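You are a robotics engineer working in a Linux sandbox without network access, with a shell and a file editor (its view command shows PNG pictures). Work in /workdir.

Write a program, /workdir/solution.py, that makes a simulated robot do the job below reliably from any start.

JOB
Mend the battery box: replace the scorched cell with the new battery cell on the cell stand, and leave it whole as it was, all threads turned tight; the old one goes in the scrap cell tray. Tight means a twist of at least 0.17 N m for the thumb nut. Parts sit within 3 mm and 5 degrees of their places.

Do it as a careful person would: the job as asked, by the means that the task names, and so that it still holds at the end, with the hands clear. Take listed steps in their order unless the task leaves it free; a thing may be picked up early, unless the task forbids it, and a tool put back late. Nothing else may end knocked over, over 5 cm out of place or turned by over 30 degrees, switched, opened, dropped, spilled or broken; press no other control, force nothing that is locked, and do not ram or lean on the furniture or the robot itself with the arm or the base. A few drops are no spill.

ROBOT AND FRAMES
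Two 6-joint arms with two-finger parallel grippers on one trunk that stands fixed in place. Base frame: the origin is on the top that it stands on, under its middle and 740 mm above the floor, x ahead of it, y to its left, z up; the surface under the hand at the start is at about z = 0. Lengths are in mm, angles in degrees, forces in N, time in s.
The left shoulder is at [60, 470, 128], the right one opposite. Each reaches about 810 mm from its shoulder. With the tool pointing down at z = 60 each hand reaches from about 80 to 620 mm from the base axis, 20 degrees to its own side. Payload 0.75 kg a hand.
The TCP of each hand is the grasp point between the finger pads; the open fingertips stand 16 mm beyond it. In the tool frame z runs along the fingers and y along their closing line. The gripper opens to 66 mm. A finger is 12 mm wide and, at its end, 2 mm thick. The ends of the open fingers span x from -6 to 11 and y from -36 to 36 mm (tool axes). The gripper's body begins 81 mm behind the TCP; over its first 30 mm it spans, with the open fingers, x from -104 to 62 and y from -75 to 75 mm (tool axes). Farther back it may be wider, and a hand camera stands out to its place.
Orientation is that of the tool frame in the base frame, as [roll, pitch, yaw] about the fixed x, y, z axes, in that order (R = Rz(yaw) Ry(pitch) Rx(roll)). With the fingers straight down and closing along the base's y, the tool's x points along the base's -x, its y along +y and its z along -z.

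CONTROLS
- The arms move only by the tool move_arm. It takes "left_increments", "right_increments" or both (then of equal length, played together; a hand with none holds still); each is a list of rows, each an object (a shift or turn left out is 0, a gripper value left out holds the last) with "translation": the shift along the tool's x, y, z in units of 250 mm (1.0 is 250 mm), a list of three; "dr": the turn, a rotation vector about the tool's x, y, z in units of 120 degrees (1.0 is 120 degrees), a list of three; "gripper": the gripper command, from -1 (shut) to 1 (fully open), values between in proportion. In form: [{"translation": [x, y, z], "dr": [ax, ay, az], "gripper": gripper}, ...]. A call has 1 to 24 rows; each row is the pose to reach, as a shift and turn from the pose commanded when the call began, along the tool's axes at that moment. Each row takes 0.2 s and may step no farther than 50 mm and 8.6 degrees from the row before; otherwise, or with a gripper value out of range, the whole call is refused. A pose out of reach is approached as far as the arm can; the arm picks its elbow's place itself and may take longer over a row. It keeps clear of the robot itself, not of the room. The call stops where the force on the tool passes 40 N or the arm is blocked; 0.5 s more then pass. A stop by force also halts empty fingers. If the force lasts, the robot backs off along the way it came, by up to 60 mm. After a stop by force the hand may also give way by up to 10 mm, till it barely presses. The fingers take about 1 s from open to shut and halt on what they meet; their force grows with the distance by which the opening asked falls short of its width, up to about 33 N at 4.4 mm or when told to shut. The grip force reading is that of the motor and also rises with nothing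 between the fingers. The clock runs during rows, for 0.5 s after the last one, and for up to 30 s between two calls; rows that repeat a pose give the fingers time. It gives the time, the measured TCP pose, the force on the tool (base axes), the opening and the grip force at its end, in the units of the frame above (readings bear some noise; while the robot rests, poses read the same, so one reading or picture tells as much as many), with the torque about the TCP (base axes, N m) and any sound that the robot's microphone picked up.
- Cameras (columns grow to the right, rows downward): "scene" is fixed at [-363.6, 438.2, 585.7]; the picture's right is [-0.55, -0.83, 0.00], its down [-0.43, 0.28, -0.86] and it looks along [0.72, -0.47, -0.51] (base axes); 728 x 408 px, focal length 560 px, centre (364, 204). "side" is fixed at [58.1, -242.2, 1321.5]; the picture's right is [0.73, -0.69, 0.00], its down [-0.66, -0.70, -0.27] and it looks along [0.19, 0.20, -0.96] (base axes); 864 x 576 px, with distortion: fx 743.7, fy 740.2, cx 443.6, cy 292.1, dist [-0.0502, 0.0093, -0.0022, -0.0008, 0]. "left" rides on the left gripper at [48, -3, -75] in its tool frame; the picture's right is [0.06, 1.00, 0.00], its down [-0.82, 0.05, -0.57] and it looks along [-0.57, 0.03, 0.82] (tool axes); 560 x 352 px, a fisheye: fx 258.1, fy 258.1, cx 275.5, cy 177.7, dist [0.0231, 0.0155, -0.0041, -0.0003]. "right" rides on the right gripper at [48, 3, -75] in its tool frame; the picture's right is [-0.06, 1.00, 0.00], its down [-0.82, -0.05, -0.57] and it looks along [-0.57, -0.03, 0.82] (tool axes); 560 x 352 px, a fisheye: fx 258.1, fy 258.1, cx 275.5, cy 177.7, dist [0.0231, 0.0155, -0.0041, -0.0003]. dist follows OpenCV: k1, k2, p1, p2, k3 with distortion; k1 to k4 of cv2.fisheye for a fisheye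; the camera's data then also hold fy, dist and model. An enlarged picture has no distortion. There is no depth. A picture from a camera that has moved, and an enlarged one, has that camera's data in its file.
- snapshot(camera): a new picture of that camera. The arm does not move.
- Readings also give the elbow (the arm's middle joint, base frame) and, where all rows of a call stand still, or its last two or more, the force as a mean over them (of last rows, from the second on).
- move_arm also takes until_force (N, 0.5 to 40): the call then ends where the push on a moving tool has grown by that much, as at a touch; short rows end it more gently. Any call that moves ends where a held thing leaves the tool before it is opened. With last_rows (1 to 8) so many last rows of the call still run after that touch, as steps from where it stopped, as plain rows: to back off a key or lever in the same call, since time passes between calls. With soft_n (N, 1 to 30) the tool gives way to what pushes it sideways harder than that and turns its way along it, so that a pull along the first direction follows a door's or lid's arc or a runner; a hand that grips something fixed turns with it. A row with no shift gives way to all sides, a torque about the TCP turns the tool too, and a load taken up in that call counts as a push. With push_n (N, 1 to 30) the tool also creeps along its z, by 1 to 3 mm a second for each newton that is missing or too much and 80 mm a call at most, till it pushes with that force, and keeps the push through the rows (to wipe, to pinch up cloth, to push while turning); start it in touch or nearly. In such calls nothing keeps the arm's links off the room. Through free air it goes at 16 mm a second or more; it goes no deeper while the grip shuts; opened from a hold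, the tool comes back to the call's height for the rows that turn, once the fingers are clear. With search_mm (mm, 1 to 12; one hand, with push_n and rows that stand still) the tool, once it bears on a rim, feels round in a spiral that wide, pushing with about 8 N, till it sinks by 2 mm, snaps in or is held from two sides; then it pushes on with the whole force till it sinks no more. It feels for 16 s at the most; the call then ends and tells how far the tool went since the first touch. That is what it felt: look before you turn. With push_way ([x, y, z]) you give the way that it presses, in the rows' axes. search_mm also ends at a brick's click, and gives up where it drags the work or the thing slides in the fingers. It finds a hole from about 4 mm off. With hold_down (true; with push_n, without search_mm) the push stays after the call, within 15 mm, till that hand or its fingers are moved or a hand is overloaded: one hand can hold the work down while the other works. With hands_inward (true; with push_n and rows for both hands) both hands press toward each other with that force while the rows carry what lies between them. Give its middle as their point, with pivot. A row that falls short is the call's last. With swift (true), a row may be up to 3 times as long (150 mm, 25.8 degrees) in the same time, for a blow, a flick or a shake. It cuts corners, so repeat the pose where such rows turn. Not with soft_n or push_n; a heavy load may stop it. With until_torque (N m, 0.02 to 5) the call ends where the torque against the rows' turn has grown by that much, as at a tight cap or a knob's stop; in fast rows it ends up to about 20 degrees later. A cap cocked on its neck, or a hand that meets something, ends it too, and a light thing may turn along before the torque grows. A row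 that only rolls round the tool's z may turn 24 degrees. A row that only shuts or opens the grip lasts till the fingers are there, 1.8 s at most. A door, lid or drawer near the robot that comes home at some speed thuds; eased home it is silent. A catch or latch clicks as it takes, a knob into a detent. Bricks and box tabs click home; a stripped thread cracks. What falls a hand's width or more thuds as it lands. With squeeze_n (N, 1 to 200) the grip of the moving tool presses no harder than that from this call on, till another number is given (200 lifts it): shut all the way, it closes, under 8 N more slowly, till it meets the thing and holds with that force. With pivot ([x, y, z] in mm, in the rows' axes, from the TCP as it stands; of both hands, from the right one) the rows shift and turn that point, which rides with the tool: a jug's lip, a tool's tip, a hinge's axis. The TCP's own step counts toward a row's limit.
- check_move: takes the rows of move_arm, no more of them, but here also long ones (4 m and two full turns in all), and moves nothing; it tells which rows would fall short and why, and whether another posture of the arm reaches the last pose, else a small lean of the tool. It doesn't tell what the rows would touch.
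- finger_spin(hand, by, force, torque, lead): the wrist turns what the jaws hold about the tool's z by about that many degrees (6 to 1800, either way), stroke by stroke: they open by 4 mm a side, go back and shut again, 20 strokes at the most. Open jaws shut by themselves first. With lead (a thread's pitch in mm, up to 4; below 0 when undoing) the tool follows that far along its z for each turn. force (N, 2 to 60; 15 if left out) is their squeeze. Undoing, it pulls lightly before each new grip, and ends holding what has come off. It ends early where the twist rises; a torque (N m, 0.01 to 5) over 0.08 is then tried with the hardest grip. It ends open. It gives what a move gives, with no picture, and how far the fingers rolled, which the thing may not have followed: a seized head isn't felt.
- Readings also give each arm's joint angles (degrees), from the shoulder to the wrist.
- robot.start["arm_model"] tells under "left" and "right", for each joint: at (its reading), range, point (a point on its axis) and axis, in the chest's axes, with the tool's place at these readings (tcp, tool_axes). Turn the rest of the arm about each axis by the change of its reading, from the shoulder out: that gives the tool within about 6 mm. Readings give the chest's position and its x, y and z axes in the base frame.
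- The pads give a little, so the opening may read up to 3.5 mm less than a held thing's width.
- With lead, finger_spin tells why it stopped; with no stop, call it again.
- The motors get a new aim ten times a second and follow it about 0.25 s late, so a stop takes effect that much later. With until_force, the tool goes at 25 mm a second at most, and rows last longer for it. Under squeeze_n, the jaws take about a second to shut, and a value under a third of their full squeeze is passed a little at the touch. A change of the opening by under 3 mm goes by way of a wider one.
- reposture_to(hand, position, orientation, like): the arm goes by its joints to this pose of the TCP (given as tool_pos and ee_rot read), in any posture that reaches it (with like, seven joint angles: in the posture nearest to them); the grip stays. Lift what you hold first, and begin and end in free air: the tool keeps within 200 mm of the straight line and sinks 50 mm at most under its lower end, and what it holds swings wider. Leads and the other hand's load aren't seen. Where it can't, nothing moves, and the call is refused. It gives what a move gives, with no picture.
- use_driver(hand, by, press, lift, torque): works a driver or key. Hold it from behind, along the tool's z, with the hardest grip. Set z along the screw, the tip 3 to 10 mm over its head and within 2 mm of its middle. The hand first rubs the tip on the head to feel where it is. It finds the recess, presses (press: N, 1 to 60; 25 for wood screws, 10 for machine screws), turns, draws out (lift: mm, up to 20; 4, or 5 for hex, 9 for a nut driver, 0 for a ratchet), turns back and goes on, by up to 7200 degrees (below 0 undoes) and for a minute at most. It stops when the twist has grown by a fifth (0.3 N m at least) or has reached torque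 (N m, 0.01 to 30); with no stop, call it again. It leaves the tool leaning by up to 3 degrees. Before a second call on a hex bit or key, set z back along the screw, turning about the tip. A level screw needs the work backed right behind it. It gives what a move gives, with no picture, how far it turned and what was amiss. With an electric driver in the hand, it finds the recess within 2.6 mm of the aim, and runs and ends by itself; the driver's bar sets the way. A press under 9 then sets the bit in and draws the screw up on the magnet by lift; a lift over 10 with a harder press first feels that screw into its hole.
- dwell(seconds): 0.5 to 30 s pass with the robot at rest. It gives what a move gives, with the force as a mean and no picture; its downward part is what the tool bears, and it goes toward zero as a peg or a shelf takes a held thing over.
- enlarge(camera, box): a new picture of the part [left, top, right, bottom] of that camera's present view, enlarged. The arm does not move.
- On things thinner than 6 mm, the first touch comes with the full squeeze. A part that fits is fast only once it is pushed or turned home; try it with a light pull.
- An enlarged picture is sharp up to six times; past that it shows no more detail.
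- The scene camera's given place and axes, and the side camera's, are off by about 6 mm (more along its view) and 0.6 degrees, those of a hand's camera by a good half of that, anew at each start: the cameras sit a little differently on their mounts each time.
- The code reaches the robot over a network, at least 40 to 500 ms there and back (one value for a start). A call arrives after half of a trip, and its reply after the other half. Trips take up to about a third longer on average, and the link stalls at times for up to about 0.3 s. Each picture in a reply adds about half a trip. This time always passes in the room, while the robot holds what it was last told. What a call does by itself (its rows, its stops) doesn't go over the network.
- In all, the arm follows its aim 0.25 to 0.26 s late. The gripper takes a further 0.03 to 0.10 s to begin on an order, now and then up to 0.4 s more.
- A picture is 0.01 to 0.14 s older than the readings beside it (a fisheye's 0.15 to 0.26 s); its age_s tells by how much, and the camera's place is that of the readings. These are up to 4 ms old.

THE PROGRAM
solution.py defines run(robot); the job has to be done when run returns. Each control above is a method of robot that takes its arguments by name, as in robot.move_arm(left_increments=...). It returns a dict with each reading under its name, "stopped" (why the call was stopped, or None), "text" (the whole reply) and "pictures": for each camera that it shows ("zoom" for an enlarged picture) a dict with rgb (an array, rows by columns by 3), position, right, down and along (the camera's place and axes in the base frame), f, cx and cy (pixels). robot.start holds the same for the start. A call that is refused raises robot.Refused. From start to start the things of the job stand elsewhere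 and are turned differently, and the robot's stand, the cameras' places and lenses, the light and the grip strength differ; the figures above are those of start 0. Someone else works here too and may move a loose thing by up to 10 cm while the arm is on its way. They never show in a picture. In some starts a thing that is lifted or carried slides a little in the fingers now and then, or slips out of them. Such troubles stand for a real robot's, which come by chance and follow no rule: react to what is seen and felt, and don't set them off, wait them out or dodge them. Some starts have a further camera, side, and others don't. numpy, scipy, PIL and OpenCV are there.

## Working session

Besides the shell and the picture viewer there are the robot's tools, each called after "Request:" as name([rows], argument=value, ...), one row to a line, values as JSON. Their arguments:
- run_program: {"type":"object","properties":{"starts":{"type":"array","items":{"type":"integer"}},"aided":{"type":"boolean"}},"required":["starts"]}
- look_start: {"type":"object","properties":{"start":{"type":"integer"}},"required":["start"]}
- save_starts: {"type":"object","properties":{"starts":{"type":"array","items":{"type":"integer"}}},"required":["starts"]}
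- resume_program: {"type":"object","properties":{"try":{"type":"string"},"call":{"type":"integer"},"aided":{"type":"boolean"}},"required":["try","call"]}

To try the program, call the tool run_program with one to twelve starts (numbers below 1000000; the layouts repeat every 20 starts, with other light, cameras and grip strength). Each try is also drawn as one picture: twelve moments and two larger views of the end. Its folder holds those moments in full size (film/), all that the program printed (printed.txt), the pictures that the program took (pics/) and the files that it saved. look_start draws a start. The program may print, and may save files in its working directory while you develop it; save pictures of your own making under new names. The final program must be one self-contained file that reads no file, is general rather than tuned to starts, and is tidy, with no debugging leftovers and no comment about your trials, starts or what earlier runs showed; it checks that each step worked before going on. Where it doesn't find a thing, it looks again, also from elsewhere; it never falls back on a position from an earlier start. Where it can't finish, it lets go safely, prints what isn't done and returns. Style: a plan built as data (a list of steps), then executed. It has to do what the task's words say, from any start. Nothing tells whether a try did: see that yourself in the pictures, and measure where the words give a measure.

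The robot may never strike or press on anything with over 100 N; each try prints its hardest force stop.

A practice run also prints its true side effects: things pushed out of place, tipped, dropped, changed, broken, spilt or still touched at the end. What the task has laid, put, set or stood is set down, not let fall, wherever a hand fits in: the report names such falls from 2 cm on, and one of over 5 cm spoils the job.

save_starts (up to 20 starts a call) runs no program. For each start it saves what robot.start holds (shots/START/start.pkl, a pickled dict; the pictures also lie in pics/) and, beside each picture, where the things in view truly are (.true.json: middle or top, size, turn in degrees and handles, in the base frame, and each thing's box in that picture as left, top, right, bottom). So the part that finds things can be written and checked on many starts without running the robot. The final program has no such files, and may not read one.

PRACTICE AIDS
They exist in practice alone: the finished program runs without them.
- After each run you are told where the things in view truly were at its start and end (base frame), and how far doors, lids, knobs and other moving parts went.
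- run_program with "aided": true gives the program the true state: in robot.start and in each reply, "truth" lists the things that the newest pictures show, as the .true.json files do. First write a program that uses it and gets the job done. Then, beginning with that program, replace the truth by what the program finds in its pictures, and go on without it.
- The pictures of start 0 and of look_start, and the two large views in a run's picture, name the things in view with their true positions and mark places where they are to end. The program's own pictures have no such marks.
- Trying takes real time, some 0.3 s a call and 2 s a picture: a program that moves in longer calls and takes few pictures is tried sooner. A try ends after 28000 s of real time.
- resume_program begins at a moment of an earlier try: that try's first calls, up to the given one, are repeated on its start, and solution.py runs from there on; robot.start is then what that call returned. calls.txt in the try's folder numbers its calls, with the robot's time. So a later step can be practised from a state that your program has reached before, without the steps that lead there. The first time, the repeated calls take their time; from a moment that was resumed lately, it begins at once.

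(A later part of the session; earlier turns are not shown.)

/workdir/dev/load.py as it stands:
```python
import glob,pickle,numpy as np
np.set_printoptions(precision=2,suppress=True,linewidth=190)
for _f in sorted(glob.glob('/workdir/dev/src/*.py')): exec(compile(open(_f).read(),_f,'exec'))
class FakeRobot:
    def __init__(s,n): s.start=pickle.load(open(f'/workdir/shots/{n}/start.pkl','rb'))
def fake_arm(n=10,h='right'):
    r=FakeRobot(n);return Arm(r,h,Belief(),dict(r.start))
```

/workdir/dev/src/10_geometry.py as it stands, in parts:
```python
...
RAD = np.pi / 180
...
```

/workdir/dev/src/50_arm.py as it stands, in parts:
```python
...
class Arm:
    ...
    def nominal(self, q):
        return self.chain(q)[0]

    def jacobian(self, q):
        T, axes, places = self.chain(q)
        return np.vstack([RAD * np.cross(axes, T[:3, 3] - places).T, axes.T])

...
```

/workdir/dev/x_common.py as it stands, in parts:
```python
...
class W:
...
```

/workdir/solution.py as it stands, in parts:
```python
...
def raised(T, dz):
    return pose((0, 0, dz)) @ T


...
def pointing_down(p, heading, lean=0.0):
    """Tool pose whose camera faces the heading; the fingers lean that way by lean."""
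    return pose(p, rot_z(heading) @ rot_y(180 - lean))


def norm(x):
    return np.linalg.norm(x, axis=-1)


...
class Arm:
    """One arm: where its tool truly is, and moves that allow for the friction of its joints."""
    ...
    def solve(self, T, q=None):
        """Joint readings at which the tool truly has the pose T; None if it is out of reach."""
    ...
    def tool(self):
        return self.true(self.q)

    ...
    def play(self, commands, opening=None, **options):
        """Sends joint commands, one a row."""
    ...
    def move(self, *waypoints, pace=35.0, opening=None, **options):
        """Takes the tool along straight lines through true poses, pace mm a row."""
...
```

```bash
cd /workdir/dev && cat > t14.py <<'EOF'
from load import *
for st in (10,6):
    a=fake_arm(st);D=pickle.load(open(f'/workdir/runs/011_start{st}/d.pkl','rb'))
    db=np.array([.28,.42,.45,.0,.08,.36])
    for p,d in zip(D,D[1:]):
        if d[0]!='big':continue
        c=d[1][-1];mv=c-p[1][-1];J=a.jacobian(c)
        r=d[2]-c+db*np.clip(mv/.5,-1,1)
        print(len(d[1]),np.round(a.nominal(c)[:3,3]),np.round(mv),J@r,d[5])
EOF
python3 t14.py
```

```text
30 [227. -36. 162.] [ 18.   8.   4.  -0. -13. -88.] [ 0.24 -0.65 -1.53 -0.36 -0.07 -0.04] [0.  0.3 2.9]
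13 [ 197. -210.  216.] [ -7. -34.  33.  -0.   1.  31.] [ 1.28 -1.47 -0.75 -0.18 -0.01 -0.07] [3.  7.5 2.1]
14 [ 232. -341.  210.] [-25. -15.  14.   0.   1. -34.] [-2.4   0.04  0.16  0.38  0.    0.1 ] [3.3 4.  1.9]
13 [199. -90. 174.] [ 33.  37. -31.  -0.  -5.  39.] [ 2.05 -0.39  0.15 -0.2  -0.36  0.31] [-2.4 -7.8 -2.5]
11 [ 170. -217.  166.] [ -3. -24.  29.  -0.  -5.  10.] [ 0.11 -1.   -1.09 -0.14 -0.47 -0.18] [2.4 6.1 0.5]
26 [ 263. -257.  189.] [-20.   3.  -7.   0.   4. -70.] [ 0.54 -2.09 -1.58  0.08 -0.08  0.23] [-3.7 -4.5 -3.5]
20 [ 294. -111.  193.] [ 11.  26. -32.  -0.   6.  60.] [-0.5  -2.62 -0.03 -0.04  0.02  0.22] [-4.3 -8.7 -3. ]
11 [174. -30. 191.] [19.  5. -8. -0.  2. 30.] [-1.46  0.44 -0.71 -0.11 -0.36  0.25] [ -1.7 -10.8  -3.4]
25 [244. -94. 199.] [-11.  -7.   9.   0.  -2. -68.] [ 0.36 -0.02 -3.98 -0.55 -0.07  0.06] [3.  9.3 1.7]
23 [ 156. -176.  187.] [  8. -20.  27.  -0.  -7.  68.] [ 1.16 -1.34 -1.89 -0.21 -0.33  0.25] [4.2 7.1 1.1]
13 [246. -69. 197.] [ -7.  25. -34.   0.   9. -21.] [ 0.28 -0.97  0.24  0.04 -0.24 -0.03] [-5.2 -8.7 -3.8]
18 [ 276. -182.  191.] [-12. -16.  23.   0.  -7. -46.] [ 1.08 -0.38 -2.06 -0.56  0.05 -0.08] [4.3 8.3 2. ]
7 [172. -80. 205.] [ 21.   9. -14.  -0.   5.  18.] [ 0.54 -1.08 -0.99 -0.16 -0.46 -0.04] [-2.  -9.6 -2.8]
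18 [179. -85. 165.] [-1.  0.  7. -0. -8. 48.] [ 0.74 -2.17 -1.58 -0.24 -0.66 -0.05] [0.4 1.1 1.1]
15 [278. -66. 220.] [-11.  11. -27.   0.  16. -39.] [ 0.82 -0.59 -1.77 -0.14 -0.26 -0.27] [ -6.1 -10.   -3.8]
21 [ 191. -348.  202.] [-19. -55.  63.   0.  -8. -36.] [ 0.52 -1.96 -1.75  0.56 -0.31 -0.12] [1.6 4.4 3.3]
10 [ 275. -257.  167.] [  2.  25. -14.  -0. -11.   7.] [-0.19 -1.3  -0.07  0.29 -0.26  0.  ] [-4.3 -4.9 -1.9]
18 [271. -32. 162.] [ 20.  36. -47.  -0.  11.  31.] [-0.29  1.52 -1.09 -0.21 -0.25  0.24] [-3.9 -9.7 -2.3]
12 [ 284. -211.  197.] [-15. -29.  34.  -0.  -5.  17.] [-0.33  0.1  -2.38 -0.23  0.05 -0.07] [4.9 6.5 1.5]
16 [251. -47. 216.] [ 17.  24. -37.   0.  12. -44.] [ 0.36  1.54  0.51 -0.32 -0.09  0.09] [ -4.6 -11.4  -3.9]
18 [ 249. -269.  211.] [-19. -37.  47.  -0. -10.  28.] [-2.33 -1.23 -1.29  0.23  0.04  0.01] [4.5 5.2 2.5]
5 [ 275. -329.  216.] [-14.  -4.   2.   0.   1. -10.] [-1.96 -1.6  -1.35  0.25 -0.02  0.16] [5.3 5.3 2.4]
9 [ 206. -245.  205.] [24.  2.  0. -0. -2. 23.] [-2.22 -1.35 -0.04  0.42 -0.15 -0.09] [ 0.1 -2.   1.8]
14 [ 209. -348.  171.] [-18. -14.  17.   0.  -3. -35.] [-1.52 -1.28 -2.15  0.68 -0.24  0.03] [3.2 5.1 2.2]
11 [ 166. -141.  180.] [ 33.  29. -28.  -0.  -1.  12.] [-0.41 -1.87  0.09 -0.3  -0.41 -0.25] [-0.8 -6.7 -2.2]
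7 [ 248. -208.  219.] [-18.  -5.  -2.   0.   7. -11.] [ 0.93  2.07  0.01  0.29 -0.58 -0.15] [ 1.5  4.6 -0.7]
10 [ 272. -237.  193.] [-7. -1.  6. -0. -5. 24.] [-1.26 -1.65 -1.67 -0.23 -0.05  0.05] [1.6 1.7 0.3]
3 [ 299. -270.  171.] [-8.  0.  4. -0. -4.  1.] [ 0.36 -1.35 -2.24 -0.08  0.53  0.05] [2.2 2.4 1.5]
12 [189. -98. 206.] [ 31.  14. -24.  -0.  10.  27.] [-0.72 -1.41 -1.13 -0.3  -0.33 -0.2 ] [-2.3 -9.1 -3.8]
14 [ 206. -211.  203.] [-10. -18.  21.   0.  -3. -33.] [-0.63  0.12 -1.11 -0.1  -0.29 -0.  ] [2.9 6.9 2.6]
12 [238. -73. 208.] [  5.  26. -33.  -0.   7.  12.] [ 0.84 -1.99  0.38 -0.06 -0.3   0.27] [-3.  -8.5 -3.8]
16 [ 217. -229.  159.] [ -9. -27.  42.  -0. -16.   2.] [-0.69 -1.67 -0.11 -0.07 -0.29  0.02] [3.2 5.7 0.9]
10 [ 193. -246.  175.] [  2.  -6.   2.   0.   4. -24.] [-0.85 -1.58 -1.04 -0.2  -0.24 -0.19] [3.9 5.3 0. ]
17 [296. -94. 213.] [ -1.  35. -48.   0.  14. -14.] [-1.15 -0.27  0.12 -0.09 -0.29 -0.18] [-6.7 -8.7 -3.5]
11 [240. -47. 205.] [ 9.  3. -4. -0.  0. 27.] [-0.08 -0.99  0.15 -0.31 -0.42  0.26] [ -4.5 -10.   -3.6]
18 [ 162. -189.  167.] [  3. -30.  46.  -0. -16.  29.] [-0.07 -1.55 -0.46 -0.03 -0.51  0.14] [3.3 6.4 1.3]
16 [220. -60. 170.] [ -1.  26. -34.   0.   7. -42.] [ 0.91 -0.39  1.14 -0.35 -0.28  0.13] [-4.2 -9.2 -2.5]
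29 [227. -36. 162.] [ 20.  24.  -3.  -0. -22. -86.] [ 0.7  -0.34 -0.91 -0.44 -0.37  0.08] [ -4.2 -10.1  -2.4]
13 [ 197. -210.  216.] [ -7. -34.  33.  -0.   1.  31.] [ 1.08 -0.2  -1.41 -0.43 -0.24  0.02] [3.2 6.9 2.4]
14 [ 232. -341.  210.] [-25. -15.  14.   0.   1. -34.] [-0.95 -0.52  0.24  0.03 -0.    0.13] [3.2 4.9 4.2]
13 [199. -90. 174.] [ 33.  37. -31.  -0.  -5.  39.] [-0.17  0.59 -0.89 -0.5  -0.23  0.25] [-1.8 -8.4 -2.8]
11 [ 170. -217.  166.] [ -3. -24.  29.  -0.  -5.  10.] [ 0.84 -0.21 -0.48 -0.21 -0.23  0.06] [2.4 6.5 2. ]
26 [ 263. -257.  189.] [-20.   3.  -7.   0.   4. -70.] [ 1.05 -0.29 -1.09 -0.28 -0.01  0.06] [-5.  -4.2 -3.7]
20 [ 294. -111.  193.] [ 11.  26. -32.  -0.   6.  60.] [ 1.4  -0.99 -1.37 -0.19  0.02 -0.04] [-4.9 -7.9 -3.5]
11 [174. -30. 191.] [19.  5. -8. -0.  2. 30.] [ 0.25 -0.16 -2.24 -0.29 -0.33  0.23] [-1.7 -9.4 -3.2]
25 [244. -94. 199.] [-11.  -7.   9.   0.  -2. -68.] [ 0.61  1.14 -4.74 -0.73 -0.19  0.2 ] [ 3.8 10.7  2.5]
23 [ 156. -176.  187.] [  8. -20.  27.  -0.  -7.  68.] [ 0.73 -0.09 -1.57 -0.59 -0.42  0.06] [3.6 7.2 2.4]
13 [246. -69. 197.] [ -7.  25. -34.   0.   9. -21.] [ 2.27 -1.05 -1.9  -0.41 -0.14 -0.12] [ -5.1 -10.1  -2.7]
18 [ 276. -182.  191.] [-12. -16.  23.   0.  -7. -46.] [ 0.54  0.27 -2.86 -0.49  0.11 -0.01] [4.6 8.4 1.5]
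7 [172. -80. 205.] [ 21.   9. -14.  -0.   5.  18.] [-0.65 -1.46 -2.24 -0.31 -0.44  0.01] [-2.7 -8.8 -4.6]
18 [179. -85. 165.] [-1.  0.  7. -0. -8. 48.] [ 1.45 -1.58  0.93 -0.36 -0.4   0.04] [-0.9 -0.7  2.8]
15 [278. -66. 220.] [-11.  11. -27.   0.  16. -39.] [ 1.16 -0.94 -1.76 -0.34 -0.17 -0.12] [-6.9 -8.8 -5. ]
21 [ 191. -348.  202.] [-19. -55.  63.   0.  -8. -36.] [ 0.38 -0.28  0.62  0.35 -0.48 -0.28] [1.7 5.2 3.2]
10 [ 275. -257.  167.] [  2.  25. -14.  -0. -11.   7.] [-0.74 -0.49 -1.56 -0.2   0.07  0.19] [-4.5 -5.8 -2.3]
18 [271. -32. 162.] [ 20.  36. -47.  -0.  11.  31.] [ 1.64 -0.79 -0.82 -0.46 -0.1  -0.1 ] [ -4.7 -12.2  -3.5]
12 [ 284. -211.  197.] [-15. -29.  34.  -0.  -5.  17.] [-0.03  0.32 -2.06 -0.44  0.38 -0.06] [7.  6.3 2. ]
16 [251. -47. 216.] [ 17.  24. -37.   0.  12. -44.] [-0.32  0.41 -0.69 -0.5  -0.32  0.1 ] [ -4.7 -10.4  -4.4]
18 [ 249. -269.  211.] [-19. -37.  47.  -0. -10.  28.] [-0.44 -0.12 -1.31 -0.03 -0.13 -0.07] [5.  3.8 1.4]
5 [ 275. -329.  216.] [-14.  -4.   2.   0.   1. -10.] [-1.67 -0.08 -0.04  0.08  0.08  0.08] [4.5 4.5 3.6]
9 [ 206. -245.  205.] [24.  2.  0. -0. -2. 23.] [ 2.12  0.1  -0.64  0.25 -0.25 -0.35] [ 1.5 -1.3  3.4]
14 [ 209. -348.  171.] [-18. -14.  17.   0.  -3. -35.] [ 0.17 -0.13 -0.78  0.36 -0.26 -0.11] [2.8 4.6 2.5]
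11 [ 166. -141.  180.] [ 33.  29. -28.  -0.  -1.  12.] [ 0.32 -1.75 -2.2  -0.23 -0.36 -0.21] [-1.9 -7.3 -3.2]
7 [ 248. -208.  219.] [-18.  -5.  -2.   0.   7. -11.] [-0.26 -1.18 -1.58 -0.11 -0.27 -0.13] [ 1.1  1.6 -3.6]
10 [ 272. -237.  193.] [-7. -1.  6. -0. -5. 24.] [-0.22 -0.01 -0.3  -0.21  0.06  0.14] [4.4 4.4 2.1]
3 [ 299. -270.  171.] [-8.  0.  4. -0. -4.  1.] [ 0.38  0.36 -1.74 -0.24  0.29 -0.17] [2.5 2.4 2.8]
12 [189. -98. 206.] [ 31.  14. -24.  -0.  10.  27.] [ 0.03 -1.07 -1.12 -0.44 -0.28 -0.08] [-2.8 -7.3 -4. ]
14 [ 206. -211.  203.] [-10. -18.  21.   0.  -3. -33.] [ 0.21 -0.83 -1.43 -0.27 -0.28 -0.17] [3.5 6.8 2.6]
12 [238. -73. 208.] [  5.  26. -33.  -0.   7.  12.] [ 0.27  0.3  -1.58 -0.57 -0.21 -0.08] [ -3.9 -10.5  -4.7]
16 [ 217. -229.  159.] [ -9. -27.  42.  -0. -16.   2.] [ 0.71  0.15 -1.62 -0.43 -0.07  0.  ] [3.8 7.2 1.2]
10 [ 193. -246.  175.] [  2.  -6.   2.   0.   4. -24.] [-0.18 -0.74 -0.93 -0.24 -0.3  -0.14] [4.  5.4 1.8]
17 [296. -94. 213.] [ -1.  35. -48.   0.  14. -14.] [ 0.34 -1.02 -1.9  -0.55 -0.01  0.01] [-5.9 -9.3 -4.3]
11 [240. -47. 205.] [ 9.  3. -4. -0.  0. 27.] [ 0.54 -0.74 -1.54 -0.38 -0.15 -0.18] [ -3.5 -11.2  -3.5]
18 [ 162. -189.  167.] [  3. -30.  46.  -0. -16.  29.] [ 0.83 -1.05 -2.71 -0.23 -0.4  -0.22] [3.3 6.9 1.3]
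16 [220. -60. 170.] [ -1.  26. -34.   0.   7. -42.] [ 0.64 -0.77 -1.09 -0.53 -0.21 -0.16] [-4.3 -9.5 -2.7]
```

```bash
cd /workdir/dev && cat > t15.py <<'EOF'
from load import *
for st in (10,6):
    a=fake_arm(st);D=pickle.load(open(f'/workdir/runs/011_start{st}/d.pkl','rb'))
    def tau(d):
        J=a.jacobian(d[2]);return J[:3].T@d[5]/RAD/1000+J[3:].T@d[6]
    for j in range(6):
        S=[d for d in D if d[0] in(f'rev{j}',f'step{j}')]
        print(j,np.array([d[2][j]-d[1][-1][j] for d in S]));print(' ',np.array([tau(d)[j] for d in S]))
    S=[d for d in D if d[0] in('rev4','step4','rev5','step5','tiny')]
    if st==10:
      for d in S: print(d[0],d[1][-1]-S[0][1][-1],d[2]-S[0][1][-1],d[3],tau(d))
EOF
python3 t15.py
```

```text
0 [-0.2  -0.26 -0.38  0.01 -0.26  0.24  0.34  0.6   0.48  0.41 -0.12 -0.27 -0.1  -0.16 -0.16  0.33  0.29  0.49  0.48  0.55]
  [-0.59 -0.48 -0.3  -0.55  0.05  0.54  0.39  0.39  0.53  0.42 -0.82 -0.2   0.14 -0.65 -0.08  0.2   0.12 -0.15  0.05  0.06]
1 [-0.68 -0.53 -0.61 -0.53 -0.71  0.81  1.03  1.22  1.07  0.91 -0.62 -0.85 -0.49 -0.6  -0.6   0.82  0.9   0.83  0.85  0.94]
  [-1.19 -0.24 -0.09 -0.96 -0.91  1.15  1.6   1.94  0.51  0.03 -1.05 -1.11  0.49 -0.39 -0.55  0.73  1.43  1.4   0.56  0.84]
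2 [-0.15  0.03  0.06 -0.18 -0.02  0.55  0.33  0.38  0.42  0.47  0.06 -0.14 -0.35 -0.45 -0.22 -0.    0.1   0.35  0.31  0.16]
  [-1.99 -2.88 -2.65 -1.9  -2.89  1.12  1.41  1.5   1.38  0.34 -1.88 -0.79 -1.39 -1.53 -2.47 -0.31  2.03 -0.56  1.73  1.72]
3 [-0.61 -0.36 -0.61 -0.86 -0.6  -0.42 -0.26 -0.32 -0.24 -0.39 -0.59 -0.84 -0.49 -0.75 -0.5  -0.5  -0.25 -0.4  -0.35 -0.1 ]
  [ 0.03 -0.16 -0.02 -0.09  0.03 -0.15  0.25  0.11  0.26  0.04 -0.02 -0.05  0.07 -0.18 -0.01  0.14  0.19 -0.14  0.16  0.09]
4 [ 0.17 -0.13  0.45  0.09 -0.16  0.42  0.22  0.47  0.21  0.48 -0.25 -0.28  0.14 -0.12 -0.38  0.16  0.08  0.32  0.26 -0.06]
  [-0.27 -1.47  0.8   0.35 -0.64  0.87  0.21  1.    0.09  1.07 -0.66 -0.92  0.66 -0.16 -0.85  0.49  0.49  0.67 -0.13 -0.81]
5 [-0.28 -0.53 -0.18 -0.43 -0.58  0.72  0.47  0.72  0.97  0.52 -0.18 -0.43 -0.18 -0.43 -0.68  0.92  0.57  0.82  0.57  0.82]
  [-0.14 -0.15 -0.12 -0.15 -0.09  0.1   0.12  0.14  0.07  0.12 -0.15 -0.11 -0.15 -0.17 -0.1   0.1   0.08  0.09  0.1   0.1 ]
rev4 [0. 0. 0. 0. 0. 0.] [ 0.12  0.2   0.08 -0.4   0.17  0.02] [218.2 -66.  168.3] [-0.17  0.39 -0.03 -0.08 -0.27 -0.07]
step4 [0.   0.   0.   0.   0.25 0.  ] [ 0.12  0.18  0.11 -0.4   0.12  0.02] [218.3 -65.8 168.3] [-0.31  0.02 -1.95 -0.08 -1.47 -0.01]
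step4 [0.  0.  0.  0.  0.5 0. ] [ 0.12  0.17  0.13 -0.5   0.95  0.02] [217.5 -68.8 168.4] [-0.25  1.04  1.84 -0.16  0.8  -0.1 ]
step4 [0.   0.   0.   0.   0.75 0.  ] [ 0.13  0.21  0.05 -0.49  0.84  0.02] [217.6 -68.  168.4] [0.17 0.3  0.74 0.04 0.35 0.01]
step4 [0. 0. 0. 0. 1. 0.] [ 0.13  0.21  0.05 -0.49  0.84  0.02] [217.6 -68.  168.4] [-0.26  0.42 -0.52 -0.16 -0.64  0.  ]
rev4 [ 0.   0.   0.   0.  -0.5  0. ] [ 0.14  0.22 -0.07 -0.49 -0.08  0.02] [218.9 -64.5 168.8] [ 0.04  0.55  1.44  0.09  0.87 -0.04]
step4 [ 0.    0.    0.    0.   -0.75  0.  ] [ 0.15  0.18 -0.03 -0.48 -0.53  0.02] [219.2 -63.3 168.9] [-0.14  0.46  0.46 -0.05  0.21  0.02]
step4 [ 0.  0.  0.  0. -1.  0.] [ 0.15  0.18 -0.03 -0.48 -0.53  0.02] [219.2 -63.3 169. ] [0.08 0.83 1.83 0.06 1.   0.02]
step4 [ 0.    0.    0.    0.   -1.25  0.  ] [ 0.15  0.16 -0.06 -0.48 -1.04  0.02] [219.9 -61.5 169.3] [0.08 0.22 0.22 0.04 0.09 0.03]
step4 [ 0.   0.   0.   0.  -1.5  0. ] [ 0.16  0.18 -0.12 -0.48 -1.02  0.02] [219.9 -61.4 169.4] [-0.26  0.87  2.02 -0.14  1.07  0.01]
rev4 [0. 0. 0. 0. 0. 0.] [ 0.15  0.2  -0.15 -0.49 -0.25  0.02] [219.1 -63.7 169.4] [ 0.04 -0.13 -0.87  0.09 -0.66  0.04]
step4 [0.   0.   0.   0.   0.25 0.  ] [ 0.12  0.17  0.27 -0.3  -0.03  0.02] [217.8 -66.  167.5] [-0.07  0.19 -0.96 -0.07 -0.92  0.06]
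step4 [0.  0.  0.  0.  0.5 0. ] [ 0.13  0.19  0.24 -0.49  0.64  0.02] [217.6 -68.1 167.6] [-0.66  0.51  1.28 -0.22  0.66  0.03]
step4 [0.   0.   0.   0.   0.75 0.  ] [ 0.13  0.19  0.23 -0.49  0.63  0.02] [217.6 -68.  167.7] [ 0.21  0.08 -0.08  0.16 -0.16  0.01]
step4 [0. 0. 0. 0. 1. 0.] [ 0.12  0.15  0.26 -0.5   0.62  0.02] [217.7 -68.1 167.7] [-0.03  0.17 -1.05  0.07 -0.85  0.02]
rev4 [ 0.   0.   0.   0.  -0.5  0. ] [ 0.15  0.13  0.19 -0.49 -0.34  0.02] [218.7 -64.8 168.1] [ 0.21  0.76  1.06  0.15  0.49 -0.03]
step4 [ 0.    0.    0.    0.   -0.75  0.  ] [ 0.15  0.14  0.16 -0.49 -0.67  0.02] [219.2 -63.5 168.1] [-0.17  0.4   0.82 -0.09  0.49  0.01]
step4 [ 0.  0.  0.  0. -1.  0.] [ 0.15  0.14  0.15 -0.49 -0.68  0.02] [219.2 -63.4 168.2] [ 0.07  0.54  1.18 -0.01  0.67  0.01]
step4 [ 0.    0.    0.    0.   -1.25  0.  ] [ 0.1   0.14  0.13 -0.41 -0.99  0.02] [219.8 -62.3 168.3] [-0.17  0.55  0.14 -0.05 -0.13  0.01]
step4 [ 0.   0.   0.   0.  -1.5  0. ] [ 0.11  0.11  0.16 -0.41 -1.56  0.02] [220.4 -60.7 168.4] [-0.01  0.03 -1.14 -0.03 -0.81 -0.  ]
rev5 [ 0.   0.   0.   0.  -1.5  1.5] [ 0.12  0.13  0.15 -0.4  -1.57  1.22] [220.3 -60.5 168.3] [-0.03 -0.62 -1.76 -0.24 -0.97 -0.14]
step5 [ 0.    0.    0.    0.   -1.5   1.75] [ 0.12  0.13  0.15 -0.4  -1.57  1.22] [220.3 -60.5 168.3] [-0.12 -0.31 -1.19 -0.17 -0.71 -0.15]
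step5 [ 0.   0.   0.   0.  -1.5  2. ] [ 0.1   0.11  0.17 -0.31 -1.65  1.82] [220.2 -60.4 168.3] [ 0.38  0.52 -0.76  0.05 -0.9  -0.12]
step5 [ 0.    0.    0.    0.   -1.5   2.25] [ 0.11  0.11  0.18 -0.31 -1.64  1.82] [220.1 -60.5 168.3] [ 0.19  0.07 -0.96 -0.06 -0.81 -0.15]
step5 [ 0.   0.   0.   0.  -1.5  2.5] [ 0.11  0.12  0.16 -0.3  -1.36  1.92] [219.8 -61.2 168.3] [-0.38  0.82  1.44 -0.26  0.62 -0.09]
rev5 [ 0.   0.   0.   0.  -1.5  1. ] [ 0.14  0.12 -0.03 -0.29 -1.05  1.72] [219.4 -61.4 169.3] [-0.1   0.96  2.25 -0.03  1.17  0.1 ]
step5 [ 0.    0.    0.    0.   -1.5   0.75] [ 0.12  0.09 -0.08 -0.5  -1.38  1.22] [220.7 -60.4 169.8] [-0.25 -0.56 -1.56 -0.12 -0.82  0.12]
step5 [ 0.   0.   0.   0.  -1.5  0.5] [ 0.12  0.08 -0.06 -0.5  -1.46  1.22] [220.7 -60.3 169.8] [-0.12  0.26 -0.61 -0.06 -0.58  0.14]
step5 [ 0.    0.    0.    0.   -1.5   0.25] [ 0.12  0.08 -0.06 -0.5  -1.46  1.22] [220.7 -60.3 169.8] [-0.05 -0.23 -1.15 -0.03 -0.7   0.07]
step5 [ 0.   0.   0.   0.  -1.5  0. ] [ 0.12  0.05  0.05 -0.4  -1.73  0.52] [220.6 -59.8 169.5] [-0.17 -0.72 -1.94 -0.07 -1.05  0.12]
rev5 [ 0.   0.   0.   0.  -1.5  1.5] [ 0.13  0.07  0.08 -0.39 -1.42  1.32] [220.  -60.9 169.2] [-0.09 -0.21 -0.89 -0.18 -0.54 -0.15]
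step5 [ 0.    0.    0.    0.   -1.5   1.75] [ 0.14  0.07  0.08 -0.39 -1.42  1.32] [219.9 -60.9 169.2] [ 0.09 -0.34 -0.83 -0.06 -0.43 -0.11]
step5 [ 0.   0.   0.   0.  -1.5  2. ] [ 0.15  0.09  0.06 -0.39 -1.44  1.82] [219.9 -60.6 169.1] [ 0.29 -0.99 -2.13  0.01 -1.06 -0.15]
step5 [ 0.    0.    0.    0.   -1.5   2.25] [ 0.15  0.01  0.17 -0.39 -1.55  1.82] [219.9 -60.7 169.1] [ 0.45 -0.23 -1.61  0.04 -1.05 -0.17]
step5 [ 0.   0.   0.   0.  -1.5  2.5] [ 0.11  0.02  0.18 -0.3  -1.54  1.82] [219.9 -60.8 169. ] [-0.16 -0.21 -1.56 -0.21 -1.03 -0.1 ]
rev5 [ 0.   0.   0.   0.  -1.5  1. ] [ 0.1   0.01  0.17 -0.61 -1.55  1.92] [221.1 -61.1 169.1] [-0.21  0.11 -0.81  0.04 -0.68  0.1 ]
step5 [ 0.    0.    0.    0.   -1.5   0.75] [ 0.11  0.01  0.17 -0.6  -1.55  1.32] [220.9 -61.1 169.1] [-0.44  0.08 -0.62 -0.2  -0.54  0.08]
step5 [ 0.   0.   0.   0.  -1.5  0.5] [ 0.12  0.02  0.15 -0.6  -1.57  1.32] [220.9 -60.8 169.1] [ 0.16 -0.53 -1.92  0.04 -1.17  0.09]
step5 [ 0.    0.    0.    0.   -1.5   0.25] [ 0.1   0.02  0.18 -0.51 -1.65  0.82] [220.8 -60.7 169. ] [-0.36 -0.54 -1.41 -0.19 -0.72  0.1 ]
step5 [ 0.   0.   0.   0.  -1.5  0. ] [ 0.11 -0.01  0.23 -0.5  -1.67  0.82] [220.7 -60.7 169. ] [ 0.04 -0.63 -1.53 -0.01 -0.77  0.1 ]
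tiny [ 0.    0.    0.    0.   -1.48  0.  ] [ 0.11 -0.01  0.23 -0.5  -1.67  0.72] [220.7 -60.7 169. ] [-0.03 -0.16 -1.44  0.   -0.95  0.14]
tiny [ 0.    0.    0.    0.   -1.46  0.  ] [ 0.12 -0.    0.23 -0.5  -1.67  0.72] [220.6 -60.7 168.9] [-0.27 -0.44 -1.44 -0.12 -0.79  0.11]
tiny [ 0.    0.    0.    0.   -1.44  0.  ] [ 0.12 -0.01  0.24 -0.5  -1.66  0.72] [220.6 -60.8 168.9] [-0.04 -0.26 -1.12 -0.   -0.68  0.07]
tiny [ 0.    0.    0.    0.   -1.42  0.  ] [ 0.13 -0.02  0.28 -0.3  -1.33  0.52] [219.3 -61.9 168.8] [0.38 0.67 1.35 0.18 0.64 0.1 ]
tiny [ 0.   0.   0.   0.  -1.4  0. ] [ 0.13 -0.02  0.26 -0.29 -1.24  0.42] [219.2 -62.  168.9] [ 0.02  0.66  1.71 -0.    0.93  0.12]
tiny [ 0.    0.    0.    0.   -1.38  0.  ] [ 0.14 -0.02  0.25 -0.29 -1.25  0.42] [219.2 -61.9 169. ] [-0.07  0.05  1.1  -0.    0.76  0.14]
tiny [ 0.    0.    0.    0.   -1.36  0.  ] [ 0.13  0.    0.19 -0.29 -1.23  0.32] [219.3 -61.8 169.1] [0.11 0.92 1.6  0.08 0.71 0.12]
tiny [ 0.    0.    0.    0.   -1.34  0.  ] [ 0.13 -0.01  0.18 -0.29 -1.23  0.32] [219.3 -61.8 169.2] [-0.09  0.32  1.33 -0.06  0.81  0.09]
tiny [ 0.    0.    0.    0.   -1.32  0.  ] [ 0.13  0.    0.17 -0.3  -1.24  0.32] [219.4 -61.7 169.2] [-0.18 -0.11  0.13 -0.09  0.1   0.08]
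tiny [ 0.   0.   0.   0.  -1.3  0. ] [ 0.13 -0.01  0.17 -0.3  -1.24  0.32] [219.4 -61.7 169.3] [-0.1   0.09  0.32 -0.07  0.17  0.1 ]
tiny [ 0.    0.    0.    0.   -1.28  0.  ] [ 0.13 -0.01  0.17 -0.3  -1.24  0.32] [219.4 -61.7 169.3] [ 0.3  -0.09  0.24  0.17  0.2   0.1 ]
tiny [ 0.    0.    0.    0.   -1.26  0.  ] [ 0.13 -0.01  0.17 -0.3  -1.24  0.32] [219.4 -61.7 169.3] [ 0.23 -0.08  0.14  0.12  0.12  0.1 ]
0 [-0.09 -0.32 -0.38 -0.43 -0.31  0.21  0.27  0.33  0.43  0.29 -0.31 -0.15 -0.28 -0.3  -0.29  0.2   0.2   0.25  0.26  0.22]
  [ 0.1  -0.32  0.   -0.54 -0.36  0.3  -0.    0.07  0.14 -0.14 -0.06 -0.22 -0.11 -0.01  0.04  0.22  0.34  0.07 -0.07  0.16]
1 [-0.08 -0.32 -0.28 -0.14 -0.22  1.13  1.35  1.2   1.34  1.23 -0.28 -0.48 -0.15 -0.25 -0.19  1.23  1.16  1.29  1.19  1.15]
  [-0.25 -0.99 -0.09 -0.33 -0.16  0.64  1.1   0.44  1.09  0.67 -0.92 -1.04  0.06 -0.86 -0.5   0.95  0.76  1.51  1.39  0.88]
2 [-0.37 -0.38 -0.12 -0.3  -0.17  0.15  0.28  0.22  0.4   0.33 -0.24 -0.47 -0.28 -0.43 -0.27  0.16  0.4   0.32  0.14  0.27]
  [-3.21 -2.38 -3.08 -3.11 -3.    1.63  0.65  1.99  1.26  1.97 -2.6  -2.36 -2.56 -1.37 -1.69  2.05  0.54  2.08  2.41  0.36]
3 [-0.49 -0.73 -0.68 -0.93 -0.69 -0.39 -0.14 -0.29 -0.04 -0.29 -0.61 -0.85 -0.4  -0.65 -0.7  -0.41 -0.25 -0.4  -0.15 -0.29]
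  [-0.06 -0.13 -0.13 -0.29  0.05  0.02  0.11  0.04  0.05  0.18  0.05 -0.13 -0.04 -0.19  0.04  0.   -0.01  0.01  0.07  0.07]
4 [ 0.15  0.28  0.04  0.26  0.01  0.54  0.27  0.52  0.39  0.63 -0.28 -0.19 -0.29 -0.01 -0.25  0.14  0.51  0.26  0.72  0.26]
  [-0.11 -0.15 -0.52 -0.14 -0.81  0.42 -0.79  0.37 -0.4   0.95 -1.52 -1.55 -1.23 -0.42 -1.3  -0.77  1.49 -0.25  1.63 -0.14]
5 [-0.08 -0.33 -0.48  0.07 -0.18  0.42  0.67  0.32  0.47  0.72 -0.18 -0.23 -0.28 -0.33 -0.28  0.42  0.47  0.42  0.47  0.72]
  [-0.08 -0.1  -0.1  -0.06 -0.06  0.1   0.08  0.14  0.14  0.13 -0.11 -0.09 -0.11 -0.11 -0.14  0.11  0.06  0.08  0.07  0.08]
```

```bash
cd /workdir && cat > dev/x5.py <<'EOF'
DB=np.array([0.27,0.70,0.27,0.12,0.12,0.40])
def follow2(self,path,opening=None,off=False,thr=.06,**options):
    last=path[-1]-path[-2]
    if abs(last).max()>1.5: path=path[:-1]+[path[-1]-.3*last,path[-1]-.08*last,path[-1]]
    moved=abs(path[-1]-path[0])>thr
    commands=[b+DB*np.sign(b-a)*(moved|(abs(b-a)>thr)) for a,b in zip(path,path[1:])]
    self.doubt=np.minimum(self.doubt+0.004+2e-4*norm(path[-1]-path[0])**2,1)
    reply=self.play(commands+([commands[-1],path[-1]] if off else []),opening,**options)
    gain=moved*self.doubt/(self.doubt+0.02)
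    self.command+=gain*np.clip(self.q-path[-1],-1.5,1.5);self.doubt*=1-gain
    return reply
def run(robot):
    w=W(robot);a=w.A['right'];rng=np.random.default_rng(1);D=[]
    l=w.A['left'];l.move(pointing_down([280,380,280],-50));Arm.follow=follow2
    for i in range(18):
        q=None
        while q is None:G=pointing_down([rng.uniform(150,300),rng.uniform(-250,-20),150],90);q=a.solve(raised(G,40))
        E=[]
        for h in (40,30,22,16,10,5,0,-8,0,8,16,30):
            g=raised(G,h);a.move(g,pace=35 if h==40 else 4,off=i%2==1);E.append(np.r_[a.tool[:3,3]-g[:3,3],a.q-a.solve(g,a.q),w.rd['right_wrist_force']])
        D.append(E)
    pickle.dump(np.array(D),open('d.pkl','wb'))
EOF
cat dev/src/*.py dev/x_common.py dev/x5.py > solution.py
```

```text
(no output)
```

Request:
run_program(starts=[10,6], aided=true)

```text
start 10: the program ran to its end; ended at 327 s after 217 calls; force stops 0; side effects: none; picture: runs/012_start10/film.png
truly, at the start (base frame, mm): battery cell middle [155.0, -224.0, 33.0], turned 30.0 degrees; battery hood middle [210.0, -40.0, 63.0], turned -90.0 degrees; thumb nut middle [210.0, 26.0, 109.0], turned -90.0 degrees; thumb nut middle [210.0, -106.0, 109.0], turned -90.0 degrees; scrap cell tray top [190.0, 290.0, 3.0], turned -90.0 degrees; battery box leaflet middle [477.0, -81.0, 133.0], turned -92.0 degrees; cell carrier middle [210.0, -40.0, 60.0], turned -90.0 degrees; cell stand middle [150.0, -280.0, 9.0], turned -90.0 degrees; scrap cell tray middle [190.0, 290.0, 15.0], turned -90.0 degrees
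truly, at the end (base frame, mm): battery cell middle [155.0, -224.0, 33.0], turned 30.0 degrees; battery hood middle [210.0, -40.0, 63.0], turned -90.0 degrees; thumb nut middle [210.0, 26.0, 109.0], turned -90.0 degrees; thumb nut middle [210.0, -106.0, 109.0], turned -90.0 degrees; scrap cell tray top [190.0, 290.0, 3.0], turned -90.0 degrees; cell carrier middle [210.0, -40.0, 60.0], turned -90.0 degrees; battery box leaflet middle [477.0, -81.0, 133.0], turned -92.0 degrees; scrap cell tray middle [190.0, 290.0, 15.0], turned -90.0 degrees; cell stand middle [150.0, -280.0, 9.0], turned -90.0 degrees; steel weight middle [-65.0, 160.0, 10.0], turned -92.0 degrees

start 6: the program ran to its end; ended at 361 s after 217 calls; force stops 0; side effects: none; picture: runs/012_start6/film.png
truly, at the start (base frame, mm): battery cell middle [219.0, -232.0, 33.0], turned 147.0 degrees; battery hood middle [210.0, -90.0, 63.0], turned -90.0 degrees; thumb nut middle [210.0, -24.0, 109.0], turned -90.0 degrees; thumb nut middle [210.0, -156.0, 109.0], turned -90.0 degrees; scrap cell tray top [190.0, 240.0, 3.0], turned -90.0 degrees; cell carrier middle [210.0, -90.0, 60.0], turned -90.0 degrees; battery box leaflet middle [502.0, 18.0, 133.0], turned -96.0 degrees; scrap cell tray middle [190.0, 240.0, 15.0], turned -90.0 degrees; cell stand middle [150.0, -330.0, 9.0], turned -90.0 degrees; steel weight middle [-65.0, 110.0, 10.0], turned -92.0 degrees
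truly, at the end (base frame, mm): battery cell middle [219.0, -232.0, 33.0], turned 147.0 degrees; battery hood middle [210.0, -90.0, 63.0], turned -90.0 degrees; thumb nut middle [210.0, -24.0, 109.0], turned -90.0 degrees; thumb nut middle [210.0, -156.0, 109.0], turned -90.0 degrees; scrap cell tray top [190.0, 240.0, 3.0], turned -90.0 degrees; cell carrier middle [210.0, -90.0, 60.0], turned -90.0 degrees; battery box leaflet middle [502.0, 18.0, 133.0], turned -96.0 degrees; scrap cell tray middle [190.0, 240.0, 15.0], turned -90.0 degrees; cell stand middle [150.0, -330.0, 9.0], turned -90.0 degrees; steel weight middle [-65.0, 110.0, 10.0], turned -92.0 degrees
```

```bash
cd /workdir/dev && cat > t16.py <<'EOF'
from load import *
import sys
for f in glob.glob(f'/workdir/runs/{sys.argv[1]}_*/d.pkl'):
    D=pickle.load(open(f,'rb'))
    for k in (0,1):
        print(f,k);print(np.c_[D[k::2,:,:3].mean(0),np.sqrt((D[k::2,:,:9]**2).mean(0)),D[k::2,:,11].mean(0),D[k::2,:,11].std(0)])
EOF
python3 t16.py 012
```

```text
/workdir/runs/012_start10/d.pkl 0
[[ 0.82 -0.29 -0.36  1.54  1.03  2.51  0.26  0.42  0.36  0.24  0.32  0.27 -0.88  2.32]
 [-0.43  0.9   0.03  1.2   1.3   2.45  0.2   0.35  0.41  0.26  0.28  0.24  2.71  0.87]
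 [-0.36  0.28  0.21  0.93  1.13  1.27  0.18  0.15  0.27  0.18  0.2   0.18  2.64  0.9 ]
 [-0.21  0.75  0.06  0.64  0.92  1.3   0.13  0.26  0.24  0.18  0.18  0.21  3.21  0.59]
 [ 0.13  0.32  0.38  0.93  0.63  1.23  0.07  0.2   0.28  0.19  0.22  0.25  2.59  0.74]
 [ 0.01  0.31 -0.04  0.63  0.56  1.01  0.05  0.18  0.26  0.21  0.32  0.14  2.52  0.68]
 [-0.23  0.14  0.52  0.59  0.4   0.92  0.03  0.16  0.18  0.1   0.18  0.09  2.52  0.79]
 [-0.04  0.21 -0.25  0.35  0.62  0.75  0.04  0.15  0.21  0.15  0.15  0.07  2.73  0.58]
 [-0.59 -1.2  -1.14  0.86  1.44  1.67  0.03  0.21  0.4   0.05  0.2   0.06 -4.42  0.47]
 [-0.48 -1.08 -0.23  0.61  1.27  0.62  0.05  0.17  0.31  0.07  0.21  0.12 -4.38  0.54]
 [-0.27 -0.62  0.09  0.49  0.78  0.93  0.03  0.17  0.25  0.06  0.24  0.1  -4.19  0.65]
 [-0.27 -0.38  0.03  0.46  0.66  1.22  0.04  0.1   0.25  0.08  0.26  0.14 -3.81  0.6 ]]
/workdir/runs/012_start10/d.pkl 1
[[ 0.26  0.62  0.72  1.42  1.31  2.    0.23  0.53  0.55  0.19  0.52  0.24 -0.51  2.67]
 [ 0.01  0.6  -0.96  1.09  1.35  1.99  0.15  0.26  0.39  0.17  0.41  0.12  0.08  1.38]
 [ 0.19  0.23  0.38  0.5   0.58  1.61  0.1   0.19  0.24  0.16  0.2   0.15  0.17  2.  ]
 [ 0.01 -0.22  0.2   0.66  0.62  1.39  0.07  0.19  0.17  0.1   0.15  0.19 -0.7   1.21]
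 [ 0.03  0.37  0.46  0.41  0.67  1.07  0.03  0.14  0.17  0.1   0.17  0.14  0.19  1.4 ]
 [ 0.14  0.09 -0.43  0.46  0.45  0.91  0.02  0.11  0.17  0.08  0.1   0.12 -0.21  0.4 ]
 [ 0.12  0.48 -0.26  0.41  0.65  1.03  0.04  0.18  0.14  0.09  0.2   0.16  0.33  1.22]
 [-0.02 -0.08 -0.76  0.37  0.6   0.95  0.04  0.15  0.19  0.08  0.15  0.12 -0.18  0.92]
 [-0.23 -0.71  0.12  0.58  0.96  1.07  0.04  0.29  0.27  0.07  0.09  0.11 -0.77  1.66]
 [-0.3  -0.97 -0.47  0.62  1.2   1.11  0.03  0.22  0.28  0.07  0.11  0.1  -1.29  1.01]
 [ 0.01 -0.74 -0.71  0.53  1.04  1.15  0.04  0.26  0.24  0.12  0.14  0.11 -1.42  1.25]
 [-0.31 -0.22  0.49  0.51  0.7   0.88  0.07  0.13  0.16  0.09  0.17  0.09 -1.16  0.9 ]]
/workdir/runs/012_start6/d.pkl 0
[[ 0.66 -0.07 -0.55  0.96  0.46  3.01  0.16  0.51  0.18  0.29  0.29  0.24 -1.16  2.84]
 [ 0.34  1.28  0.8   0.87  1.53  2.24  0.1   0.29  0.48  0.15  0.23  0.24  2.9   0.72]
 [-0.03  0.94  0.79  0.5   1.1   1.52  0.04  0.14  0.33  0.17  0.28  0.2   2.79  0.7 ]
 [ 0.26  0.34 -0.19  0.59  0.68  1.2   0.04  0.19  0.16  0.15  0.19  0.19  2.93  0.77]
 [ 0.13  0.04  0.95  0.62  0.22  1.54  0.06  0.23  0.33  0.09  0.33  0.08  2.99  0.81]
 [ 0.05  0.25 -0.24  0.37  0.54  0.76  0.04  0.23  0.2   0.1   0.18  0.05  3.29  1.04]
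 [-0.    0.16  0.13  0.51  0.58  0.82  0.04  0.11  0.16  0.09  0.16  0.05  2.76  0.87]
 [ 0.29  0.19 -0.48  0.6   0.54  0.9   0.04  0.2   0.25  0.1   0.26  0.1   3.31  0.52]
 [-0.81 -1.56 -1.03  0.9   1.68  1.57  0.04  0.23  0.32  0.13  0.22  0.17 -5.16  0.4 ]
 [-0.72 -0.97 -0.94  0.78  1.07  1.3   0.05  0.08  0.23  0.17  0.21  0.1  -4.7   0.6 ]
 [-0.36 -0.79 -0.46  0.54  0.84  0.84  0.04  0.22  0.23  0.11  0.26  0.06 -4.93  0.44]
 [-0.57 -0.49 -0.16  0.66  0.54  0.64  0.07  0.11  0.22  0.14  0.21  0.18 -4.69  0.46]]
/workdir/runs/012_start6/d.pkl 1
[[ 0.44  0.77  0.41  1.51  1.31  2.31  0.1   0.48  0.38  0.38  0.23  0.16 -0.28  1.75]
 [ 0.28  0.68  0.4   0.91  0.99  2.59  0.04  0.23  0.37  0.14  0.19  0.25  0.56  0.89]
 [-0.02  0.14 -0.33  0.57  0.91  1.04  0.04  0.19  0.15  0.09  0.21  0.21  0.28  1.51]
 [-0.1  -0.05  0.32  0.3   0.61  0.9   0.03  0.08  0.18  0.08  0.21  0.08  0.16  0.95]
 [-0.21  0.05  0.02  0.42  0.54  0.73  0.04  0.12  0.18  0.08  0.12  0.06 -0.56  0.72]
 [-0.01 -0.03  0.24  0.58  0.63  0.77  0.04  0.1   0.13  0.07  0.15  0.05 -0.27  1.72]
 [-0.    0.02  0.08  0.28  1.04  0.65  0.03  0.19  0.28  0.08  0.13  0.09 -0.08  1.06]
 [-0.02  0.22 -0.13  0.49  0.47  0.67  0.03  0.13  0.17  0.09  0.15  0.13 -0.28  1.31]
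 [-0.68 -0.9  -0.58  0.86  1.24  0.73  0.04  0.26  0.31  0.07  0.1   0.06 -1.67  1.07]
 [-0.46 -0.91 -1.35  0.6   1.23  1.62  0.04  0.17  0.36  0.13  0.18  0.06 -1.94  1.41]
 [-0.35 -0.69 -0.53  0.52  1.    1.2   0.03  0.22  0.27  0.06  0.15  0.14 -1.42  0.95]
 [-0.28 -0.52 -0.1   0.45  0.75  0.29  0.02  0.13  0.15  0.05  0.1   0.19 -2.02  1.39]]
```

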